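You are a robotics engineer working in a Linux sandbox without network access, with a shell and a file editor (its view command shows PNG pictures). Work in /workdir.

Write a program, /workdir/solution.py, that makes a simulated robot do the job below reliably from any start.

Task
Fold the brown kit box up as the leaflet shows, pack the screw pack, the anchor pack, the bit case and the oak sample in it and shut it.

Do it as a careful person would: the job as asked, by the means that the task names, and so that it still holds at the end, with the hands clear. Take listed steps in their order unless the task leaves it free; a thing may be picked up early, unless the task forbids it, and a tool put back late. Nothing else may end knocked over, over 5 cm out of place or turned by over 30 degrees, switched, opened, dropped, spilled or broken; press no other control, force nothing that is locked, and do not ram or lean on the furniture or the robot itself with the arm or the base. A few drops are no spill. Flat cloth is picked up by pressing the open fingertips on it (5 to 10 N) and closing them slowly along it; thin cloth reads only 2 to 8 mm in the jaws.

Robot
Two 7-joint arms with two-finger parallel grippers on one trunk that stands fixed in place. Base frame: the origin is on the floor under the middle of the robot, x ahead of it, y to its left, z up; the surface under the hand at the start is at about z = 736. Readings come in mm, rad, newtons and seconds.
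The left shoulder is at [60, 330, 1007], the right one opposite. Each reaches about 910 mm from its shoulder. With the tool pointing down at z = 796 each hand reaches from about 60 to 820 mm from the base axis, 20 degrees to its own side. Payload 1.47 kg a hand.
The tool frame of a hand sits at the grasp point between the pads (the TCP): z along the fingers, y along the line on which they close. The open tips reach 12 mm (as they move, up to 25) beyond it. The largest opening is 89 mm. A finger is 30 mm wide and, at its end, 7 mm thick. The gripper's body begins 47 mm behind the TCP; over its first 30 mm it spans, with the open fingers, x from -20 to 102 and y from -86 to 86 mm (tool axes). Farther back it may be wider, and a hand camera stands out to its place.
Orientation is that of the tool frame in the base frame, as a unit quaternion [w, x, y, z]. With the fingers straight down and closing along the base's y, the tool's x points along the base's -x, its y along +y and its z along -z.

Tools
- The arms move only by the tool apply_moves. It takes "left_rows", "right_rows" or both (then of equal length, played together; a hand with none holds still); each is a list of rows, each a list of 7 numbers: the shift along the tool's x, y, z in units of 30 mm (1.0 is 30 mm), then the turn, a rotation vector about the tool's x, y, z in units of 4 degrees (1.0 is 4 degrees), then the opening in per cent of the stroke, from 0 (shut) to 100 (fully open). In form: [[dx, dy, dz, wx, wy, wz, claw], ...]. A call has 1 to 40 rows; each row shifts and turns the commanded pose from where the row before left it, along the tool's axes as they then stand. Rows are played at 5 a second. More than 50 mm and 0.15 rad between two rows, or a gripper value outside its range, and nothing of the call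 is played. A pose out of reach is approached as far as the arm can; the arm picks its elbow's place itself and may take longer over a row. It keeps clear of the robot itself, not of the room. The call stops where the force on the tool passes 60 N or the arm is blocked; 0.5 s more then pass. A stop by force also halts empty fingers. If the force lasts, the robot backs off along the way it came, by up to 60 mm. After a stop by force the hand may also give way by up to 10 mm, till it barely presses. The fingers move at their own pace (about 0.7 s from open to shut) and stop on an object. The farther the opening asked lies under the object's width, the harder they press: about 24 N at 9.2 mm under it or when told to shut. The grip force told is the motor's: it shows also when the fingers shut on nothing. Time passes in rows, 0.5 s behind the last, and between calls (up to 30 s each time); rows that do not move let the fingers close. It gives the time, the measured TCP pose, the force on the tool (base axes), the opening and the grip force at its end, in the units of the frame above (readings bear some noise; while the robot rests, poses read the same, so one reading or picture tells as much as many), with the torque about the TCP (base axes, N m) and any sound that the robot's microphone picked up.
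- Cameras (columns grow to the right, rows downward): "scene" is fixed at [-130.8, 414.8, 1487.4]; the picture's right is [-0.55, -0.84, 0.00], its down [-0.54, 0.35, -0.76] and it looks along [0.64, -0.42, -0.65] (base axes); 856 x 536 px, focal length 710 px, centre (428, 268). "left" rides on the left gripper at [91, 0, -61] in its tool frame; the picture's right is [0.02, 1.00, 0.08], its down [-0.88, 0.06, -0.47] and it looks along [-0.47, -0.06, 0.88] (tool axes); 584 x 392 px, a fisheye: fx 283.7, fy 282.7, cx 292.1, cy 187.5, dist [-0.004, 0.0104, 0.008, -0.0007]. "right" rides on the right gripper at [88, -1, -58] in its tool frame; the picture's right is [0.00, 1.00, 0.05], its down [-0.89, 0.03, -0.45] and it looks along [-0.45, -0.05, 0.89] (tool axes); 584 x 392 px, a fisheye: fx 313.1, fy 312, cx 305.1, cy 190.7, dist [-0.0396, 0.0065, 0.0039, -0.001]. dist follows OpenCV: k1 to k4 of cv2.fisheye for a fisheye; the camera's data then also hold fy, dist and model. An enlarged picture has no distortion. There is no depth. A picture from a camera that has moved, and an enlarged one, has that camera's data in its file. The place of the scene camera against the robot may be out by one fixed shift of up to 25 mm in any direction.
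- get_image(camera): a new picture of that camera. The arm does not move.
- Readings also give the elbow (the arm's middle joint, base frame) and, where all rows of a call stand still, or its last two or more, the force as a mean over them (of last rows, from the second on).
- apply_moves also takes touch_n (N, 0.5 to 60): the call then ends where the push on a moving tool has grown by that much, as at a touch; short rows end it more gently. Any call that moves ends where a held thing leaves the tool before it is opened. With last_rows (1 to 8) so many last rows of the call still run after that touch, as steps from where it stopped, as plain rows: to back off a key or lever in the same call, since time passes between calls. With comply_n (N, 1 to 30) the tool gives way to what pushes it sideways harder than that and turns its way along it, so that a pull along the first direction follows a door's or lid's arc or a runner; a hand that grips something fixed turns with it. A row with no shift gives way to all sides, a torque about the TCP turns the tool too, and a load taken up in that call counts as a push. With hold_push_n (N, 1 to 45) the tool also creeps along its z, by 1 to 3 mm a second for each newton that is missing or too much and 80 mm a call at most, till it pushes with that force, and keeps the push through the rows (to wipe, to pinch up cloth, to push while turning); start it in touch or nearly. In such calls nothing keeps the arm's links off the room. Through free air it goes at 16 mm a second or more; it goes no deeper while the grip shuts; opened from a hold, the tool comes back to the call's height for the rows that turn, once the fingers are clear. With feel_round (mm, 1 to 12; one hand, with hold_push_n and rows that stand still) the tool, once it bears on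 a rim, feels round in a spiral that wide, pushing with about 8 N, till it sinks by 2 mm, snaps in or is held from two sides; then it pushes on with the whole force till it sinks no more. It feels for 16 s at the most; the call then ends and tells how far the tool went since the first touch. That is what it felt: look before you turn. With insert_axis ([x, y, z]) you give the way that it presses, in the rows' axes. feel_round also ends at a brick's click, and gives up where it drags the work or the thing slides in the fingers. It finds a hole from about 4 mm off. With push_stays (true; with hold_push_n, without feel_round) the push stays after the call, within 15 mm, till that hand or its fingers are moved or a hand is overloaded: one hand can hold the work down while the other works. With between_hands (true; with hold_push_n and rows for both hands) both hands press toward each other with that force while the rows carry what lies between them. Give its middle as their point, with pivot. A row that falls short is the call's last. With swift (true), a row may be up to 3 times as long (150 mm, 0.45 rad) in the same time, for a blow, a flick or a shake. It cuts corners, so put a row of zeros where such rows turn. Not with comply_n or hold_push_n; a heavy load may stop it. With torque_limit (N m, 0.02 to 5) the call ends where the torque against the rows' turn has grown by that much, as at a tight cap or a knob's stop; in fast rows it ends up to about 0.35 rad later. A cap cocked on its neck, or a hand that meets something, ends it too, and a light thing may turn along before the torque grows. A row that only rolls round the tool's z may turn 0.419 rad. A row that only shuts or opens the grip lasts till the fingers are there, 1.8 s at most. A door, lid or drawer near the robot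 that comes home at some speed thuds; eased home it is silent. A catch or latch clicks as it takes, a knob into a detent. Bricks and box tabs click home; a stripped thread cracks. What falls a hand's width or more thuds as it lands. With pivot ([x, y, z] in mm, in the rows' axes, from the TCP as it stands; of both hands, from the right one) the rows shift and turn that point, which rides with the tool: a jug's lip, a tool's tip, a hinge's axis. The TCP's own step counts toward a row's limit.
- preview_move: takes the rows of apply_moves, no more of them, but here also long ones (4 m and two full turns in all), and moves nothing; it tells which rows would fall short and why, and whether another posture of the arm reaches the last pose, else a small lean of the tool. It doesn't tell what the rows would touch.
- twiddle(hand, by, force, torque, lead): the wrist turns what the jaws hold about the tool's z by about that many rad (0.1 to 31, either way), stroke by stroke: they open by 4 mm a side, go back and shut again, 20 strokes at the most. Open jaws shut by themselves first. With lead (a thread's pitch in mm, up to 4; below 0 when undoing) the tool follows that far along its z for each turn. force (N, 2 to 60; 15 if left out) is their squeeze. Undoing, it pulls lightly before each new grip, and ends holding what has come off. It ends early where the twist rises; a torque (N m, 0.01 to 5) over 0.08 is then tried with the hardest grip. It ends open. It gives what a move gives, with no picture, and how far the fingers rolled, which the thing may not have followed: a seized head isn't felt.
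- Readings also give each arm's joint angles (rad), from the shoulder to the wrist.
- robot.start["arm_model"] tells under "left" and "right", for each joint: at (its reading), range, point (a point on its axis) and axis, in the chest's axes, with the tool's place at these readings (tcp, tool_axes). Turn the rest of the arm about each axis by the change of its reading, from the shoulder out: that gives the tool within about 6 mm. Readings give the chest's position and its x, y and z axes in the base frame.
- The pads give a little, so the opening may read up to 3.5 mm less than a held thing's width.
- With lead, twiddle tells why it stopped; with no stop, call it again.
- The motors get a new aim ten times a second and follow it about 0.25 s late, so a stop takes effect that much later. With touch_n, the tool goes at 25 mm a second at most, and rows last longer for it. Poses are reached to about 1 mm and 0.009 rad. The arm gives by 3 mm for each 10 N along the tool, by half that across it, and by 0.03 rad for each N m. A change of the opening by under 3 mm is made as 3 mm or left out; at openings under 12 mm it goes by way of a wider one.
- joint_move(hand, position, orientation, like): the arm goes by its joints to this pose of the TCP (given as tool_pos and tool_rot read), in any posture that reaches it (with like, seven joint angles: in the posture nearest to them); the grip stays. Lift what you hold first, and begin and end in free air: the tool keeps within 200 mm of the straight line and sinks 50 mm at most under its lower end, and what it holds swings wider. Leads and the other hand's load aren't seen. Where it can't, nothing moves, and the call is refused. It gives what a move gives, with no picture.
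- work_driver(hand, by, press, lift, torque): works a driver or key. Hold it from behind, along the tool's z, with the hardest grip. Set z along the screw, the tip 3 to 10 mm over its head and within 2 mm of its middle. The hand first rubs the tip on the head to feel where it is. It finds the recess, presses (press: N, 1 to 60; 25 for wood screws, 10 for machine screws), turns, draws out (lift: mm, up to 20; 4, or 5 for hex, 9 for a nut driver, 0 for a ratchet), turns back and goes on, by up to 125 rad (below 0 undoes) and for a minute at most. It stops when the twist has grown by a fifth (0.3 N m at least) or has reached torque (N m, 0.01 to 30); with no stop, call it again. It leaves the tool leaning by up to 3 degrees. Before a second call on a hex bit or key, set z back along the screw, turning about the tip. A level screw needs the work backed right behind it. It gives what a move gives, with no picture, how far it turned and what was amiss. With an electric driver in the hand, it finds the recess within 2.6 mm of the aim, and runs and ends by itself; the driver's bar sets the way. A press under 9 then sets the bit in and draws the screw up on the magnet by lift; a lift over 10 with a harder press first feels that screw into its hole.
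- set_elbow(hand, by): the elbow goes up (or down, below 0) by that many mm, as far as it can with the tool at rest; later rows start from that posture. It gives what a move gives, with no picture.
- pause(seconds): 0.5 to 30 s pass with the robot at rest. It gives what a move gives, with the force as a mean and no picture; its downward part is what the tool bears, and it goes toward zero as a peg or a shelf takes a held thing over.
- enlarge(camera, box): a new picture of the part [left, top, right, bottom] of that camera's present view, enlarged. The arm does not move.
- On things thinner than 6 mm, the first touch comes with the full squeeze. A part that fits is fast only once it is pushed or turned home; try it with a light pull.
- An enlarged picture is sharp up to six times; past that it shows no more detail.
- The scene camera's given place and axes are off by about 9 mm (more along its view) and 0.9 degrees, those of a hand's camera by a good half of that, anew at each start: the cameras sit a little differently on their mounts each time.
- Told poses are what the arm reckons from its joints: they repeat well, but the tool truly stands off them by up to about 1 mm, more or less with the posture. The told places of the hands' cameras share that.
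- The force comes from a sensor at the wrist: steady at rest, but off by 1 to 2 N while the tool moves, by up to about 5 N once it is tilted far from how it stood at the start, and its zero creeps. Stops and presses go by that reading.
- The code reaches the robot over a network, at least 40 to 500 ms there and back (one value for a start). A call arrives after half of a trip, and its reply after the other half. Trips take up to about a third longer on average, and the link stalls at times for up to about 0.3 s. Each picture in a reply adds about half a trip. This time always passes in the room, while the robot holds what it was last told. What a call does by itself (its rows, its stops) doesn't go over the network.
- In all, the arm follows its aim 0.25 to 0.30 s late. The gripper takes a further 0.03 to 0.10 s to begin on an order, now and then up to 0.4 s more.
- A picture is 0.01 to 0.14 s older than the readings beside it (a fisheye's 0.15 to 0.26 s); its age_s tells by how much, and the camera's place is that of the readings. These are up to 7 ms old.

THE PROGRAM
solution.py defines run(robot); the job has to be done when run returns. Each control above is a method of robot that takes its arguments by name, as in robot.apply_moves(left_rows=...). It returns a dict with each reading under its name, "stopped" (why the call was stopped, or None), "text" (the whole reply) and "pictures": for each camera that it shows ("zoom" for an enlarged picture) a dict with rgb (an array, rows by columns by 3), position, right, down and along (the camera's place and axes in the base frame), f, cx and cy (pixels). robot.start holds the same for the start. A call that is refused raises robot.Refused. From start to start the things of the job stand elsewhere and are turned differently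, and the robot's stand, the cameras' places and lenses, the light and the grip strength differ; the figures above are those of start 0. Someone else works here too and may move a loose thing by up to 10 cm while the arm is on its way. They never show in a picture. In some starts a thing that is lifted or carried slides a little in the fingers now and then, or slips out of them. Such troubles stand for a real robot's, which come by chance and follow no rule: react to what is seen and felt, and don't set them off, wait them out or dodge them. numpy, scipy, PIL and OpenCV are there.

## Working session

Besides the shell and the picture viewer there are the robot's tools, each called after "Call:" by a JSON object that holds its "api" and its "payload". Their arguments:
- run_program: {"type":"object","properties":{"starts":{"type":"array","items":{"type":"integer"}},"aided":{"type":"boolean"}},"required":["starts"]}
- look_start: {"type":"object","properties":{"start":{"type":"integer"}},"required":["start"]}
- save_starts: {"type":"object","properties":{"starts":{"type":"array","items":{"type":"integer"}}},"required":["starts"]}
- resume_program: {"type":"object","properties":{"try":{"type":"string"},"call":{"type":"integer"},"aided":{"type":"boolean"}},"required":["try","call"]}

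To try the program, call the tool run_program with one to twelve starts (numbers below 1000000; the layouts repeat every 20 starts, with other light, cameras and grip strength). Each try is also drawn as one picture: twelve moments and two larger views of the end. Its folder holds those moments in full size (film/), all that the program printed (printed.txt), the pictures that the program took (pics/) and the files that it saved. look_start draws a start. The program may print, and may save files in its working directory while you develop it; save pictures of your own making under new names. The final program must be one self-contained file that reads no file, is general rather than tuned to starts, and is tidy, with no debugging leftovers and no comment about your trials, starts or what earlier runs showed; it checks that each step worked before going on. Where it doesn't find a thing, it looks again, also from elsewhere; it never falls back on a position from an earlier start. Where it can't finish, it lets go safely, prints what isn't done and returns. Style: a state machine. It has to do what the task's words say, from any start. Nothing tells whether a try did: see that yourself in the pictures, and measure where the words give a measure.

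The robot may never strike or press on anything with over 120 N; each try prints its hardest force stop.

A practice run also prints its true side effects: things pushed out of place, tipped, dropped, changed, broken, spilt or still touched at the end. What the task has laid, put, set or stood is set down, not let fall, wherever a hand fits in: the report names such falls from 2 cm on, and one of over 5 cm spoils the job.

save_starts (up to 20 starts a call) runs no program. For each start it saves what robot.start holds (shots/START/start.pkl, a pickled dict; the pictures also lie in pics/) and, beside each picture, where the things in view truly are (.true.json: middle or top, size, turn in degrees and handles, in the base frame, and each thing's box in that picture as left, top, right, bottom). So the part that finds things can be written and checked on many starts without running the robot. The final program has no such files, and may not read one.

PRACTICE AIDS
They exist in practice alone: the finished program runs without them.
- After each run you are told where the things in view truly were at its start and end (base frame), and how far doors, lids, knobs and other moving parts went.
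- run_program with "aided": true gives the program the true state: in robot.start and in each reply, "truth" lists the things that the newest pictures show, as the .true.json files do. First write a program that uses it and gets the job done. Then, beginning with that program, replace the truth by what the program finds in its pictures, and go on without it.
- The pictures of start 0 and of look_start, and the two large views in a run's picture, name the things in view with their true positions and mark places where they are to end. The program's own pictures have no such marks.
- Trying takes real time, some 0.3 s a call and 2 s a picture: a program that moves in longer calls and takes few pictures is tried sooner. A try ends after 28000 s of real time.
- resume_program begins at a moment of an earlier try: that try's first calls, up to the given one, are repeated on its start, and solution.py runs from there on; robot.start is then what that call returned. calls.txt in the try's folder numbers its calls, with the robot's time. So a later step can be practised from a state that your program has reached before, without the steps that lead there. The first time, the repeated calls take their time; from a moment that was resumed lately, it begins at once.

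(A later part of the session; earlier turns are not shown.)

```bash
cd /workdir && cat src/d_robot.py src/z_run.py
```

```text
# ---------------------------------------------------------------- moving

STROKE, FINGER_WIDTH = 0.888, 30
WRIST_TO_TCP, WRIST_OFFSET, ARM_LENGTH, ARM_FOLDED = 247, 76, 649, 180
CRUISE_HEIGHT, CRUISE_REACH = 245, 600
FREE_AIR = {'step': 40, 'swing': 8, 'elbow': 60}

Goal = namedtuple('Goal', 'frame claw', defaults=(None, None))


def tip_length(opening):
    """How far the fingertips reach beyond the TCP at this opening."""
    return 25.3 - 0.00266 * (opening - 19) ** 2


def pointing(camera, lean=(0, 0)):
    """Tool axes: fingers down, the camera on the given side, the wrist leaning along `lean` by its length."""
    side, lean = unit(vec(*camera)), vec(*lean)
    axes = np.column_stack([side, np.cross(side, Z), -Z])
    return turn(np.cross(Z, lean), norm(lean)) @ axes if norm(lean) > 1e-6 else axes


def tool_at(tip, axes, claw=0, pad=None):
    """The goal with the point between the fingertips at `tip`, or else the end of the pad on the side `pad`."""
    origin = vec(*tip) - axes[:, 2] * tip_length(claw * STROKE)
    if pad is not None:
        origin -= axes[:, 1] * np.sign(axes[:, 1] @ pad) * claw * STROKE / 2
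    return Goal(Frame(origin, axes), claw)


SHUT_FINGERS = np.array([(x, y * (4.5 + 0.06 * z), -z) for x in (-15, 15) for y in SIDES for z in range(44)])


def against(crease, along, normal, axes, radius, length):
    """The goal with the shut fingers against the back of a panel of this length, their tip `radius` from its crease."""
    a, b = (SHUT_FINGERS @ axes.T @ np.column_stack([along, normal])).T
    tips = SHUT_FINGERS[:, 2] == 0
    shift = radius - a[tips][np.argmax(b[tips])]
    return tool_at(crease + along * shift - normal * (b[a + shift < length].max() + CARD / 2), axes)


class Link:
    """The robot's controls, its newest readings and the cameras' mounts."""

    def __init__(self, robot):
        self.robot = robot
        self.readings = dict(robot.start)
        self.mounts = {camera: np.zeros(6) for camera in ('left', 'right', 'scene')}
        self.clicks = 0

    def call(self, control, **arguments):
        try:
            reply = getattr(self.robot, control)(**arguments)
        except self.robot.Refused as refusal:
            raise Trouble(f'the robot refused a move ({refusal})')
        self.readings.update(reply)
        self.clicks += sum(line.count('click') for line in reply['text'].split('\n') if line.startswith('heard'))
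        return reply

    def look(self, camera):
        return View(camera, self.call('get_image', camera=camera)['pictures'][camera], self.mounts[camera])

    def move(self, paths, step=20, swing=7, wait=0, elbow=150, **options):
        """Take each hand through its goals, in step with the other.  Tells whether a touch ended the move.

        Long turns are made in parts, and an elbow that has swung aside by more than `elbow` is raised after each."""
        rows, stages = {hand: [] for hand in paths}, []
        now = {hand: Goal(hand.pose, hand.claw) for hand in paths}
        for stage, goals in enumerate(zip(*paths.values())):
            goals = {hand: Goal(goal.frame or now[hand].frame, now[hand].claw if goal.claw is None else goal.claw)
                     for hand, goal in zip(paths, goals)}
            changes = {hand: now[hand].frame.inverse() * goals[hand].frame for hand in paths}
            turns = {hand: Rotation.from_matrix(changes[hand].axes).as_rotvec() for hand in paths}
            count = int(max(max(norm(changes[hand].origin) / step, np.degrees(norm(turns[hand])) / swing)
                            for hand in paths)) + 1
            for hand in paths:
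                for i in range(count):
                    shift = changes[hand].origin @ cv2.Rodrigues(turns[hand] * i / count)[0] / count
                    claw = np.interp(i + 1, (0, count), (now[hand].claw, goals[hand].claw))
                    rows[hand].append([*shift / 30, *np.degrees(turns[hand]) / count / 4, np.clip(claw, 0, 100)])
            stages += [stage] * count
            now = goals
        stages += [max(stages, default=0)] * wait
        rows = {hand: np.array(rows[hand] + [[0] * 6 + [now[hand].claw]] * wait, float) for hand in paths}

        turning = 4 * np.max([np.linalg.norm(rows[hand][:, 3:6], axis=1) for hand in paths], axis=0)
        first = 0
        while first < len(stages):
            end = first + min(40, int(np.sum(np.cumsum(turning[first:]) < 48)))
            reply = self.call('apply_moves', **{f'{hand.name}_rows': rows[hand][first:end].tolist() for hand in paths}, **options)
            stop, row = reply['stopped'], re.search(r'stopped in row (\d+)', reply['text'])
            first = min(end, first + int(row[1])) if stop and row else end
            for hand in paths:
                hand.claw = float(rows[hand][first - 1, 6])
            if 'left the tool' in reply['text']:
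                rest = {hand: goals[stages[first - 1]:] for hand, goals in paths.items()}
                return self.move(rest, step, swing, wait, elbow, **options)
            if stop and 'as was asked' in stop:
                return True
            if stop:
                raise Trouble(f'a move was stopped ({stop})')
            for hand in paths:
                hand.raise_elbow(np.inf if options else elbow)
        for hand in paths:
            miss = norm(hand.pose.origin - now[hand].frame.origin)
            if 'hold_push_n' not in options and miss > 16 + 0.5 * norm(hand.force):
                raise Trouble(f'the {hand.name} hand fell {miss:.0f} mm short')
        return False


class Hand:
    """One arm.  Its goals and directions are given in the frame that `site` returns."""

    def __init__(self, link, name, site):
        self.link, self.name, self.site = link, name, site
        self.side = 1 if name == 'left' else -1
        self.shoulder = vec(60, 330 * self.side, 1007)
        self.claw = float(np.clip(self.width / STROKE, 0, 100))

    @property
    def pose(self):
        w, *xyz = self.link.readings[f'{self.name}_tool_rot']
        return Frame(self.link.readings[f'{self.name}_tool_pos'], Rotation.from_quat([*xyz, w]).as_matrix())

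    @property
    def here(self):
        return self.site().inverse() * self.pose

    @property
    def width(self):
        return self.link.readings[f'{self.name}_gripper_width']

    @property
    def force(self):
        return np.asarray(self.link.readings[f'{self.name}_force']) @ self.site().axes

    def tip(self, pad=None):
        return self.here.origin - tool_at((0, 0, 0), self.here.axes, self.width / STROKE, pad).frame.origin

    def shifted(self, *shifts):
        return [Goal(Frame(self.here.origin + vec(*shift), self.here.axes)) for shift in shifts]

    def placed(self, goals):
        return [Goal(goal.frame and self.site() * goal.frame, goal.claw) for goal in goals]

    def move(self, *goals, **options):
        return self.link.move({self: self.placed(goals)}, **options)

    def jaws(self, claw):
        self.move(Goal(claw=claw))

    def grips(self, thickness):
        return self.claw == 0 and abs(self.width - thickness) < 0.5 * thickness

    def grip_wall(self, tip, axes, thickness):
        """Take hold of an upright wall from above, unless it is held already."""
        if not self.grips(thickness):
            self.travel(tool_at(tip + Z * 95, axes, 65))
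            self.move(tool_at(tip, axes, 65), Goal(claw=20), step=25)
            self.jaws(0)
        if not self.grips(thickness):
            raise Trouble('a wall of the box was not gripped')

    def release(self, by=24):
        """Open the fingers a little and draw them back."""
        self.jaws(min(100, (self.width + by) / STROKE))
        self.move(*self.shifted(-70 * self.here.axes[:, 2]), step=25)

    def touch(self, depth, step=3, force=3):
        """Go down by `depth` at most; tells whether something was met."""
        return self.move(*self.shifted(-Z * depth), step=step, touch_n=force)

    def push(self, direction, force, *goals, **options):
        self.move(*goals, hold_push_n=force, insert_axis=(direction @ self.here.axes).tolist(), **options)

    @property
    def elbow_swing(self):
        """How far the elbow is from the upright plane through the shoulder and the wrist."""
        arm = self.pose.out(-Z * WRIST_TO_TCP) - self.shoulder
        return (self.link.readings[f'{self.name}_elbow'] - self.shoulder) @ unit(np.cross(Z, arm))

    def raise_elbow(self, limit):
        for _ in range(2):
            if abs(self.elbow_swing) > limit:
                self.link.call('set_elbow', hand=self.name, by=150)

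    def travel(self, *goals, wait=0):
        self.move(*goals, wait=wait, **FREE_AIR)

    def wrist_turn(self, pose):
        """How far the camera is turned from pointing away from the shoulder, at a pose in the room."""
        return wrap(bearing(pose.axes[:, 0]) - bearing(pose.out(-Z * WRIST_TO_TCP) - self.shoulder))

    def cruise(self, goal):
        """Travel to a goal by way of a height that clears the open lid, turning the wrist within its range."""
        def over(pose):
            arm = (pose.origin - self.shoulder) * (1, 1, 0)
            place = self.shoulder + arm * min(1, CRUISE_REACH / norm(arm))
            return Frame((*place[:2], max(pose.origin[2], self.site().origin[2] + CRUISE_HEIGHT)), pose.axes)

        first, last = over(self.pose), over(self.site() * goal.frame)
        middle = (first.origin + last.origin) / 2
        camera = bearing(middle - self.shoulder) + (self.wrist_turn(first) + self.wrist_turn(last)) / 2
        way = first, Frame(middle, pointing((cos(camera), sin(camera)))), last
        self.travel(*[Goal(self.site().inverse() * pose) for pose in way], goal, wait=2)

    def jump(self, pose):
        """Go to a pose in the room by the joints, ending with the elbow up."""
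        heading = bearing(pose.origin - pose.axes[:, 2] * WRIST_TO_TCP - self.shoulder)
        *xyz, w = Rotation.from_matrix(pose.axes).as_quat().tolist()
        posture = [-np.radians(heading), 0.2, 0, 1.5, 0, 1.2, np.radians(self.wrist_turn(pose))]
        self.link.call('joint_move', hand=self.name, position=pose.origin.tolist(), orientation=[w, *xyz],
                       like=[float(angle) for angle in posture])

    def reach_left(self, tcp, fingers):
        """How much more the arm could stretch or fold, with the TCP at these places and the fingers along these ways."""
        arm = tcp - fingers * WRIST_TO_TCP - self.shoulder
        along = np.sum(arm * fingers, axis=-1)
        across = np.linalg.norm(np.cross(arm, fingers), axis=-1)
        cramped = np.hypot(across, along) - ARM_FOLDED - 60 * (fingers[..., 2] > -cos(28))
        return np.minimum(ARM_LENGTH - np.hypot(across - WRIST_OFFSET, along), cramped)


# What a step asks of the box's place: (hand, goal) to be reached, (x, y, radius) to be clear, (x, y, radius) of table.
Needs = namedtuple('Needs', 'reach clear table', defaults=((), (), ()))


def choose_place(box, table, needs):
    """The box, slid to the nearest place on the table that meets the needs; the same box if it may stay."""
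    straight = 180 * round(box['yaw'] / 180)
    yaws = [box['yaw'], *np.arange(straight - 15, straight + 16, 3)]
    now = np.array([box['x'], box['y'], box['yaw']])
    places = np.array([(box['x'] + x, box['y'] + y, yaw)
                       for x in range(-200, 121, 10) for y in range(-150, 151, 15) for yaw in yaws])

    def carried(points, places):
        points, c, s = np.asarray(points, float), cos(places[:, 2:]), sin(places[:, 2:])
        return np.dstack([places[:, :1] + c * points[:, 0] - s * points[:, 1],
                          places[:, 1:2] + s * points[:, 0] + c * points[:, 1], 0 * c + points[:, 2]])

    def lack(amounts):
        return np.maximum(amounts, 0).max(axis=1) ** 2

    rim = box.frame.into(box.rim())
    rim = np.unique(np.round(rim[rim[:, 2] < 25] / 5), axis=0) * 5
    travel = np.hypot(*(places[:, :2] - now[:2]).T) + 3 * np.abs(places[:, 2] - now[2])
    cost = 3 * (travel > 0) + travel / 100 + ((places[:, 2] - straight) / 7) ** 2 + ((places[:, 1] + 60 * cos(straight)) / 120) ** 2
    for share in (0.35, 0.7, 1):
        cost += lack(10 * share - table.clearance(carried(rim, now + share * (places - now)))) / 20
    floor = [(s * box['w'] / 2, e * box['d'] / 2, -15) for s in SIDES for e in SIDES]
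    for discs, room in ((needs.clear, table.clearance), ([*needs.table, *floor], table.margin)):
        if discs:
            cost += lack(np.array(discs)[:, 2] - room(carried(discs, places))) / 25
    for hand, goal in needs.reach:
        tcp, tips = (carried([goal.frame.out(Z * z)], places) for z in (0, 1))
        cost += lack(25 - hand.reach_left(tcp + Z * box['z'], tips - tcp)) / 25
    best = np.argmin(cost)
    return box.changed(dict(zip(('x', 'y', 'yaw'), places[best]))) if travel[best] > 0 else box


GRIP_HEIGHT = 6
# The room that the open fingers, the gripper's body and its camera take up: two corners each, in the tool's frame.
HAND_BLOCKS = np.array([((-15, -58, -40), (15, 58, 14)), ((-45, -86, -260), (45, 86, -40)), ((0, -30, -120), (125, 30, -40))])


def crowding(pose, points):
    """How deep any of the points lies in the room that a hand needs at this pose."""
    local = pose.into(points)[:, None]
    return max(0, np.minimum(local - HAND_BLOCKS[:, 0], HAND_BLOCKS[:, 1] - local).min(axis=2).max() + 10)


def finger_room(thing, others):
    """Where the fingers have room beside a thing: a frame on it, with y along the jaws, and their opening."""
    length, width = thing['length'], thing['width']
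    holds = [(Frame(X * shift * length), width) for shift in (0, 0.3, -0.3, 0.45, -0.45)] + [(Frame(axes=turn(Z, 90)), length)]
    options = [(hold, across + spare) for hold, across in holds for spare in (26, 16, 9) if across + spare < 100 * STROKE]

    def room(option):
        hold, opening = option
        tips = [(x, s * (opening / 2 + y), 0) for x in (-15, 0, 15) for y in (0, 8) for s in SIDES]
        return min([3, *[other.gap((thing.frame * hold).out(tips)).min() for other in others]])

    return max(options, key=room)


def choose_grip(hand, hold, obstacles):
    """The hand's pose in the frame of a hold: upright and square, where reach and room allow."""
    best = np.inf, None
    for skew in (0, -12, 12, -25, 25):
        for along in (vec(cos(skew), sin(skew)) * s for s in SIDES):
            for lean in (0, 15, 25, 33, 40):
                grip = tool_at(Z * (GRIP_HEIGHT + 8 * sin(lean)), pointing(along, -along * lean), 45).frame
                poses = [hold * grip * Frame(-Z * back) for back in (0, 50, 100)]
                short = max(15 - hand.reach_left(pose.origin, pose.axes[:, 2]) for pose in poses)
                cost = (10 * (lean > 0) + lean / 10 + abs(skew) / 3 + 3 * max(0, short)
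                        + max(crowding(pose, obstacles) for pose in poses) / 2
                        + np.interp(abs(hand.wrist_turn(poses[0])), (0, 140, 170), (0, 3, 100)))
                if cost < best[0]:
                    best = cost, grip
    return best[1]


def choose_spot(hand, table, obstacles):
    """A place on the table, near the hand, where it has room to set a thing down and to grip it from above."""
    spots = table.grid.points[::8, ::8]
    cost = (np.maximum(85 - table.clearance(spots), 0) + np.maximum(70 - table.margin(spots), 0)
            + np.maximum(np.linalg.norm((spots - hand.shoulder)[..., :2], axis=2) - 650, 0)
            + np.linalg.norm((spots - hand.pose.origin)[..., :2], axis=2) / 10)
    cost += np.maximum(140 - np.linalg.norm(spots[..., None, :2] - obstacles[:, :2], axis=3).min(axis=2), 0)
    return spots.reshape(-1, 3)[np.argmin(cost)]


    def withdraw(self):
        """Set down what is carried, let go of the box and lift both hands clear."""
        if self.load and self.load.held():
            with suppress(Trouble):
                self.set_aside()
        self.load = self.holder = None
        for hand in self.hands:
            with suppress(Trouble):
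                if hand.claw < 15 and hand.width > CARD / 2:
                    hand.release()
                hand.move(*hand.shifted(Z * max(0, 130 - hand.tip()[2])), step=25)


STATES = [
    (Job.survey, 'finding the box'),
    (Job.fold_far_side, 'folding the far side wall'),
    (Job.fold_near_side, 'folding the near side wall'),
    (Job.fold_back_ears, 'folding the back ears'),
    (Job.fold_front_ears, 'folding the front ears'),
    (Job.crease_inner_wall, 'creasing the inner wall'),
    (Job.roll_front_wall, 'rolling the front wall'),
    (Job.lock_tabs, 'locking the tabs'),
    (Job.raise_back_wall, 'raising the back wall'),
    (Job.fold_wings, "folding the lid's wings"),
    (Job.fold_flap, "folding the lid's flap"),
    *[(partial(Job.pack, name=name), f'packing the {name}') for name in THINGS],
    (Job.shut_lid, 'shutting the lid'),
]
ATTEMPTS = 4


def run(robot):
    job, state, failures = Job(robot), 0, Counter()
    while state < len(STATES):
        try:
            STATES[state][0](job)
            state += 1
        except Trouble as trouble:
            failures[state] += 1
            job.withdraw()
            if failures[state] == ATTEMPTS:
                print(f'Stopped, because {trouble}. Not done: {", ".join(words for _, words in STATES[state:])}.')
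                return
```

```bash
cd /workdir && sed -n 1,360p src/e_job.py
```

```text
# ---------------------------------------------------------------- the job

EARS = [('ear', s, e) for e in SIDES for s in SIDES]
SIDE_WALLS, WINGS = [[(part, s) for s in SIDES] for part in ('side', 'wing')]
LID_PARTS = ['back', 'lid', 'flap', *WINGS]
LID_GRIP = 32
PARK = 260, 250
PLACE_DOUBT = {'x': 15, 'y': 15, 'yaw': 5}


class Wall:
    """A wall that is raised about its crease by the pad of a hand's outer finger."""

    def __init__(self, hand, crease, away, camera):
        self.hand, self.crease, self.away, self.camera = hand, crease, away, camera

    def pad(self, out, up, lean=6, claw=100):
        tip = self.crease + self.away * out + Z * up
        return tool_at(tip, pointing(self.camera, self.away * lean), claw, self.away)

    def on(self, angle, radius, lean=8, claw=100):
        """The pad against the outer face of the wall when that stands at this angle."""
        out, up = polar(angle, radius) + polar(angle - 90, CARD / 2)
        return self.pad(out, up + CARD / 2, lean, claw)

    def point(self, folds, lengths, outside=0):
        """Where a chain of panels ends that begins with the wall; or a point that far outside its end."""
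        out, up = chain(folds, lengths, outside)
        return self.crease + self.away * out + Z * (up + CARD / 2)

    def pinch(self, folds, lengths, claw=0):
        """The fingers along both faces of the last of a chain of panels."""
        return tool_at(self.point(folds, lengths), pointing(self.camera, self.away * (90 - sum(folds))), claw)

    def fork(self, radius, folds, lengths):
        """One pad on the outer face of the wall, and the other on that of the last of a chain of panels."""
        outer = chain(folds[:1], [radius], CARD / 2)
        span = (chain(folds, lengths, CARD / 2) - outer) * (-1, 1)
        return self.pad(outer[0], outer[1] + CARD / 2, bearing(span), norm(span) / STROKE)

    def arc(self, radius, *angles):
        """Goals that take the pad, from where it is, along an arc like this one."""
        steps = [polar(angle, radius) - polar(angles[0], radius) for angle in angles[1:]]
        return self.hand.shifted(*[self.away * out + Z * up for out, up in steps])

    def pad_distance(self):
        return (self.hand.tip(self.away) - self.crease) @ self.away

    def pry(self, length):
        """Push on the edge of the flat wall and lift it by friction, so that it springs back to just off the table."""
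        hand = self.hand
        hand.travel(self.pad(length + 6, 80))
        hand.move(self.pad(length + 6, 7), step=35)
        # An arm that pushes away from its shoulder sags on the table, unless it pushes upward too.
        rise = 0.4 * max(0, self.away @ unit((hand.site().into(hand.shoulder) - hand.tip()) * (1, 1, 0)))
        for force in (14, 14, 16, 16, 18):
            free = hand.force
            hand.touch(hand.tip(self.away)[2] + 5, step=2)
            inward = -6 * self.away - Z * max(0, 1 - (hand.force - free)[2] / 4)
            hand.push(-self.away, 4, *hand.shifted(inward / 2, inward), wait=2)
            hand.push(unit(Z * rise - self.away), force, wait=7)
            edge = max(self.pad_distance(), length - 5)
            hand.move(*self.arc(length, 0, 4, 9, 15, 21, 28, 35, 41), wait=5)
            lifted = norm(hand.force - free) > 1.5
            hand.move(self.pad(edge + 16, length * sin(41)), self.pad(edge + 16, 8), self.pad(edge + 8, 4), step=25)
            if lifted:
                return
        raise Trouble('the edge of the card did not lift')

    def seize(self, length, radius):
        """With the pad under the edge of a flap of this length: lift the flap and grip it `radius` from the crease."""
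        hand = self.hand
        hand.move(*[self.on(a, length - 18, lean) for a, lean in ((16, 40), (28, 48), (40, 50))], step=12)
        hand.move(self.on(40, length - 18, 50, 25), self.on(40, radius, 50, 25), self.pinch([40], [radius], 15), step=8)
        hand.jaws(0)
        if not hand.grips(CARD):
            raise Trouble('the card was not gripped')


def polar(angle, radius):
    return radius * np.array([cos(angle), sin(angle)])


def chain(folds, lengths, outside=0):
    """Where a chain of panels ends, as (out, up) from its first crease; or a point that far outside the end."""
    return sum(map(polar, np.cumsum(folds), lengths)) + polar(sum(folds) - 90, outside)


class Load(namedtuple('Load', 'hand thing grip width')):
    """A thing in a hand; `grip` is the hand's pose in the thing's frame, and `width` the opening at which it holds."""

    def thing_now(self):
        frame = self.hand.pose * self.grip.inverse()
        return self.thing.changed({**dict(zip('xyz', frame.origin)), 'yaw': bearing(frame.axes[:, 0])})

    def held(self):
        return self.hand.claw == 0 and abs(self.hand.width - self.width) < 8

    def check(self):
        if not self.held():
            raise Trouble(f'the {self.thing.name} slipped from the fingers')

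    def plain(self):
        """Whether it is held from straight above, across its middle."""
        return abs(self.grip.axes[0, 0]) > 0.99 and abs(self.grip.origin[0]) < 1


class Bench:
    """What is known of the table and what lies on it, and the means of looking at the box and holding it."""

    def __init__(self, robot):
        self.link = Link(robot)
        self.box = self.table = self.holder = None
        self.hands = [Hand(self.link, name, self.site) for name in ('left', 'right')]
        self.front_hand, self.back_hand = self.hands
        self.far = -X
        self.things, self.packed = {}, {}
        self.load = None

    def site(self):
        return self.box.frame if self.box else Frame()

    def end(self, hand):
        """The way from the box's middle to this hand's own end of it."""
        return -Y if hand is self.front_hand else Y

    def together(self, paths, **options):
        self.link.move({hand: hand.placed(goals) for hand, goals in paths.items()}, **options)

    def note(self, values):
        self.box = self.box.changed(values)

    def look_with_both(self, x, y, spread, z, camera, lean):
        """Pictures from both hands, which stand mirrored about y; the arguments are the left hand's, in the room."""
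        goals = {hand: [tool_at((x, y + hand.side * spread, z), pointing(*np.multiply((camera, lean), (1, hand.side))))]
                 for hand in self.hands}
        self.link.move(goals, wait=3, **FREE_AIR)
        return [self.link.look(hand.name) for hand in self.hands]

    def note_things(self, views):
        """Update where the things lie that show in these views, and return those."""
        sightings = [thing for view in views for name in THINGS if name not in self.packed
                     for thing in spot_things(view, self.box, name)]
        seen = {}
        for thing in sorted(sightings, key=lambda thing: thing.misfit(self.things)):
            if all(other.gap(thing.frame.origin) > 8 for other in seen.values()):
                seen.setdefault(thing.name, thing)
        self.things.update(seen)
        return seen

    def lookout(self, hand, x=0, height=150):
        end = self.end(hand)
        return tool_at(self.far * x + end * 125 + Z * height, pointing(end, end * 8))

    def parked(self, hand):
        return norm(hand.tip() - self.end(hand) * PARK[0] - Z * PARK[1]) < 25

    def park(self, hand):
        if not self.parked(hand):
            hand.cruise(tool_at(self.end(hand) * PARK[0] + Z * PARK[1], pointing(self.far + self.end(hand))))

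    def look(self, hand):
        view = self.link.look(hand.name)
        if self.load:
            view.hide(self.load.thing_now())
        return view

    def recognise(self, views, folds=()):
        """Update the box's place and the angles of the named folds; tells whether it was seen."""
        known = self.box
        loose = [name for name in (*EARS, *SIDE_WALLS) if known[name] > 5 and known['inner'] < 45]
        loose += LID_PARTS if known['back'] > 5 else []
        doubts = {**PLACE_DOUBT, **{name: 6 for name in (*loose, *folds)}}
        from_above = [view for view in views if view.told.origin[2] > known['z'] + 120]
        for shifts in ({}, {'x': 24, 'y': 24, 'yaw': 6}):
            guess = climb(known, from_above, {**shifts, **{name: 12 for name in folds}})
            box, share, spread = fit(guess, views, doubts, (10, 6, 4, 3))
            if share > 0.38 and max(spread['x'], spread['y']) < 1:
                self.note({name: box[name] for name in (*PLACE_DOUBT, *folds)})
                return True
        return False

    def locate(self, hand, *folds):
        """Look at the box with this hand, from several places if need be."""
        views = [self.look(self.other(hand))]
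        for x, height in ((0, 150), (-70, 200), (40, 170)):
            hand.travel(self.lookout(hand, x, height), wait=2)
            views.append(self.look(hand))
            if self.recognise(views, folds):
                return
        raise Trouble('the box was not seen as expected')

    def other(self, hand):
        return self.back_hand if hand is self.front_hand else self.front_hand

    def drag(self, needs):
        """Slide the blank, lightly held between a pad at either end, until its place meets the needs."""
        for _ in range(3):
            place = choose_place(self.box, self.table, needs)
            if place is self.box:
                return
            self.let_go()
            ends = {}
            for hand, panel in ((self.front_hand, 'inner'), (self.back_hand, 'flap')):
                y = self.box.panels()[panel][1][0 if panel == 'inner' else 1, 1]
                spots = np.array([(x, y, 0) for x in ((0, -15, 15) if panel == 'inner' else (0, -30, 30, -55, 55))])
                finger = [self.box.frame.out(spots + self.end(hand) * 10)]
                room = np.minimum(self.table.clearance(finger), 30) + np.minimum(self.table.margin(finger), 20) / 4
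                ends[hand] = Wall(hand, spots[np.argmax(room)], self.end(hand), self.far)
            self.together({hand: [end.pad(6, 90)] for hand, end in ends.items()}, **FREE_AIR)
            self.together({hand: [end.pad(6, 8)] for hand, end in ends.items()}, step=30)
            heights = {hand: hand.tip(end.away)[2] - 0.6 if hand.touch(13, step=2) else 0 for hand, end in ends.items()}
            shift = self.box.frame.into(place.frame.origin)
            stages = [Frame(shift * t, turn(Z, t * (place['yaw'] - self.box['yaw']))) for t in np.linspace(0, 1, 9)]
            way = [(stages[0], 6), *[(stage, -3.5) for stage in stages], (stages[-1], 5)]
            self.together({hand: [Goal(stage * end.pad(out, heights[hand]).frame) for stage, out in way]
                           for hand, end in ends.items()}, step=10)
            self.box = place
            self.together({hand: hand.shifted(Z * 100) for hand in ends}, step=30)
            self.together({hand: [self.lookout(hand)] for hand in ends}, **FREE_AIR)
            self.locate(self.front_hand)

    def hold(self, hand, brace=vec()):
        """Press the floor of the box on the table with this hand's open fingers, braced by a shift against a coming push."""
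        if self.holder is hand and not brace.any():
            return
        self.let_go()
        end = self.end(hand)
        spot, lean, claw = (40, 25, 80) if hand is self.front_hand else (self.box['d'] / 2 - 32, 33, 70)
        if self.box['ear', 1, 1]:
            claw = min(claw, (self.box['w'] - 2 * self.box['h'] - 72) / STROKE)
        above, near = [tool_at(end * spot + Z * z, pointing(end, end * lean), claw) for z in (85, 20)]
        hand.travel(above)
        hand.move(near, step=35)
        if not hand.touch(25, step=4):
            raise Trouble('the floor of the box was not felt')
        hand.push(-Z, 38, *[Goal()] * 5, *hand.shifted(brace), step=4, wait=3, push_stays=True)
        self.holder = hand
        self.locate(self.other(hand))

    def let_go(self):
        if self.holder:
            self.holder.travel(*self.holder.shifted(Z * 20, Z * 100), self.lookout(self.holder))
        self.holder = None


class Job(Bench):
    """The states of the job.  Each returns when its result is confirmed, or raises Trouble."""

    def survey(self):
        table_z, self.box = 740, None
        for hand in self.hands:
            hand.jump(tool_at((450, 50 + hand.side * 420, table_z + 270), pointing((0, hand.side))).frame)
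        ends = self.look_with_both(450, 50, 420, table_z + 270, (0, 1), (0, 0))
        views = self.look_with_both(450, 50, 230, table_z + 270, (0, 1), (0, 0))
        views += self.look_with_both(510, 50, 220, table_z + 220, (1, 0), (-22, 0))
        mounts = [self.link.mounts[hand.name] for hand in self.hands]
        doubts = {**PLACE_DOUBT, 'z': 15, 'w': 15, 'd': 15, 'h': 5}
        box = fit(spot_blank(views, table_z), views, doubts, (16, 16, 10, 6, 4), mounts)[0]
        x, y, z = box.frame.out(Y * 60)
        views += self.look_with_both(min(x, 560), y, 150, z + 130, (0, 1), (0, 10))
        box, share, _ = fit(box, views, doubts, (8, 5, 3, 3), mounts)
        if share < 0.45:
            raise Trouble('the flat box was not found')
        self.box = box
        self.far = X * np.sign(cos(box['yaw']))
        self.front_hand, self.back_hand = self.hands[::-int(self.far[0])]

        hand = self.front_hand
        hand.move(*[tool_at((0, -40, z), pointing(-Y)) for z in (60, 14)], step=30)
        if not hand.touch(22, step=2):
            raise Trouble('the flat box was not felt')
        felt = box.changed({'z': box['z'] + hand.tip()[2] - CARD})
        hand.travel(*hand.shifted(Z * 30), self.lookout(hand))
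        self.box = fit(felt, views, {**doubts, 'z': 0.2}, (4, 3, 3), mounts)[0]
        self.note_things(views + ends)
        self.table = TableMap(views + ends, self.box, self.things)

    def side_wall(self, away):
        return Wall(self.front_hand, away * self.box['w'] / 2 - Y * 30, away, -Y)

    def fold_side(self, away):
        w, _, h = self.box.size
        hand, name = self.front_hand, ('side', int(away[0]))
        wall = self.side_wall(away)
        edge = away[0] * (w / 2 + h)
        self.drag(Needs([(hand, wall.pad(h + 16, 80))], [(edge, y, 50) for y in (-50, 0)], [(edge + away[0] * 10, -30, 25)]))
        self.hold(self.back_hand, away * 10 - self.far * 6)
        if self.box[name] < 10:
            wall.pry(h)
            free = hand.force
            hand.push(-away, 6, wait=7)
            wall.crease += away * (wall.pad_distance() - (h - 3))
            hand.push(-away, 6, *wall.arc(h, 14, 20, 27, 34, 41, 49, 57, 65), step=10)
        else:
            hand.travel(wall.pad(h + 10, 80), wall.pad(h + 10, 5))
            free = hand.force
            hand.move(wall.pad(h - 8, 5), *[wall.on(a, h - 10) for a in (20, 40, 60)], step=10)
        hand.move(wall.on(80, h - 10), *[wall.on(a, h - 12) for a in (95, 110, 122, 132)], step=12)
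        hand.move(wall.on(134, h - 12), wait=25)
        resisted = norm(hand.force - free) > 1.2
        hand.move(wall.on(110, h - 10), wall.on(80, h - 10), wall.pad(35, h - 5), wall.pad(35, 80))
        if not resisted:
            raise Trouble('a side wall did not fold')
        self.note({name: 78})
        self.locate(hand)

    def fold_far_side(self):
        self.fold_side(self.far)

    def fold_near_side(self):
        self.fold_side(-self.far)

    def fold_ears(self, hand, angle, wait, rest):
        w, d, h = self.box.size
        end = self.end(hand)

        def behind(s, a, radius=36, z=15):
            along, normal = end * cos(a) - s * X * sin(a), end * sin(a) + s * X * cos(a)
            crease = s * X * (w / 2 + 1) + end * (d / 2 - 3)
            tip = crease + radius * along + normal * (CARD / 2 + np.abs(normal) @ (5, 14, 0)) + Z * (z + 7 * max(0, sin(a)))
            return tool_at(tip, pointing(end, 10 * (X * normal[0] + end)))

        far_corner = tool_at(self.far * (w / 2 - 10) - Y * (d / 2 + 10) + Z * h, pointing(Y, self.far * 29 + Y * 8))
        far_room = [(self.far[0] * (w / 2 + x), y, 45) for x, y in ((40, d / 2 + 35), (80, -30), (80, -d / 2 - 45))]
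        self.drag(Needs([(self.front_hand, far_corner), *[(hand, behind(s, -40, 40, 75)) for s in SIDES]],
                        [*far_room, (0, -d / 2 - 2 * h - 15, 35)]))
        self.hold(self.other(hand))
        ears = [('ear', s, int(end[1])) for s in SIDES]
        for s, ear in zip(SIDES, ears):
            if self.box[ear] < rest:
                hand.move(behind(s, -40, 40, 75), behind(s, -40, 40), step=40)
                hand.move(*[behind(s, a) for a in (*range(-20, 60, 20), *range(60, angle, 15), angle)], step=15, wait=wait)
                hand.move(*[behind(s, a) for a in (110, 85, 60)], behind(s, 60, z=80))
                self.note({ear: rest})
        self.locate(hand)
        overlap = overlap_with([self.look(hand)], self.box)
        self.note({ear: 5 for ear in ears if overlap(self.box.changed({ear: 5})) > overlap(self.box) + 300})
        if min(self.box[ear] for ear in ears) < rest:
            raise Trouble('an ear did not stay folded in')

    def fold_back_ears(self):
        self.fold_ears(self.back_hand, 162, 15, 88)

    def fold_front_ears(self):
        self.fold_ears(self.front_hand, 154, 0, 82)

    def front_wall(self):
        return Wall(self.front_hand, -Y * self.box['d'] / 2, -Y, self.far)

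    def crease_inner_wall(self):
        """Fold the inner wall over the flat front wall once, so that it later rolls without bending that wall."""
        self.hold(self.back_hand)
        hand, wall, h = self.front_hand, self.front_wall(), self.box['h']
        length = 2 * h + 4
        wall.pry(length)
        hand.move(wall.pad(length + 6, 4, 38), wall.pad(length - 14, 4, 38), step=8)
        wall.seize(length, h)
        hand.jaws(8)
        twist = [(30, 15, 0), (20, 35, 0), (14, 55, 0), (10, 75, 1), (8, 92, 3), (8, 108, 5)]
```

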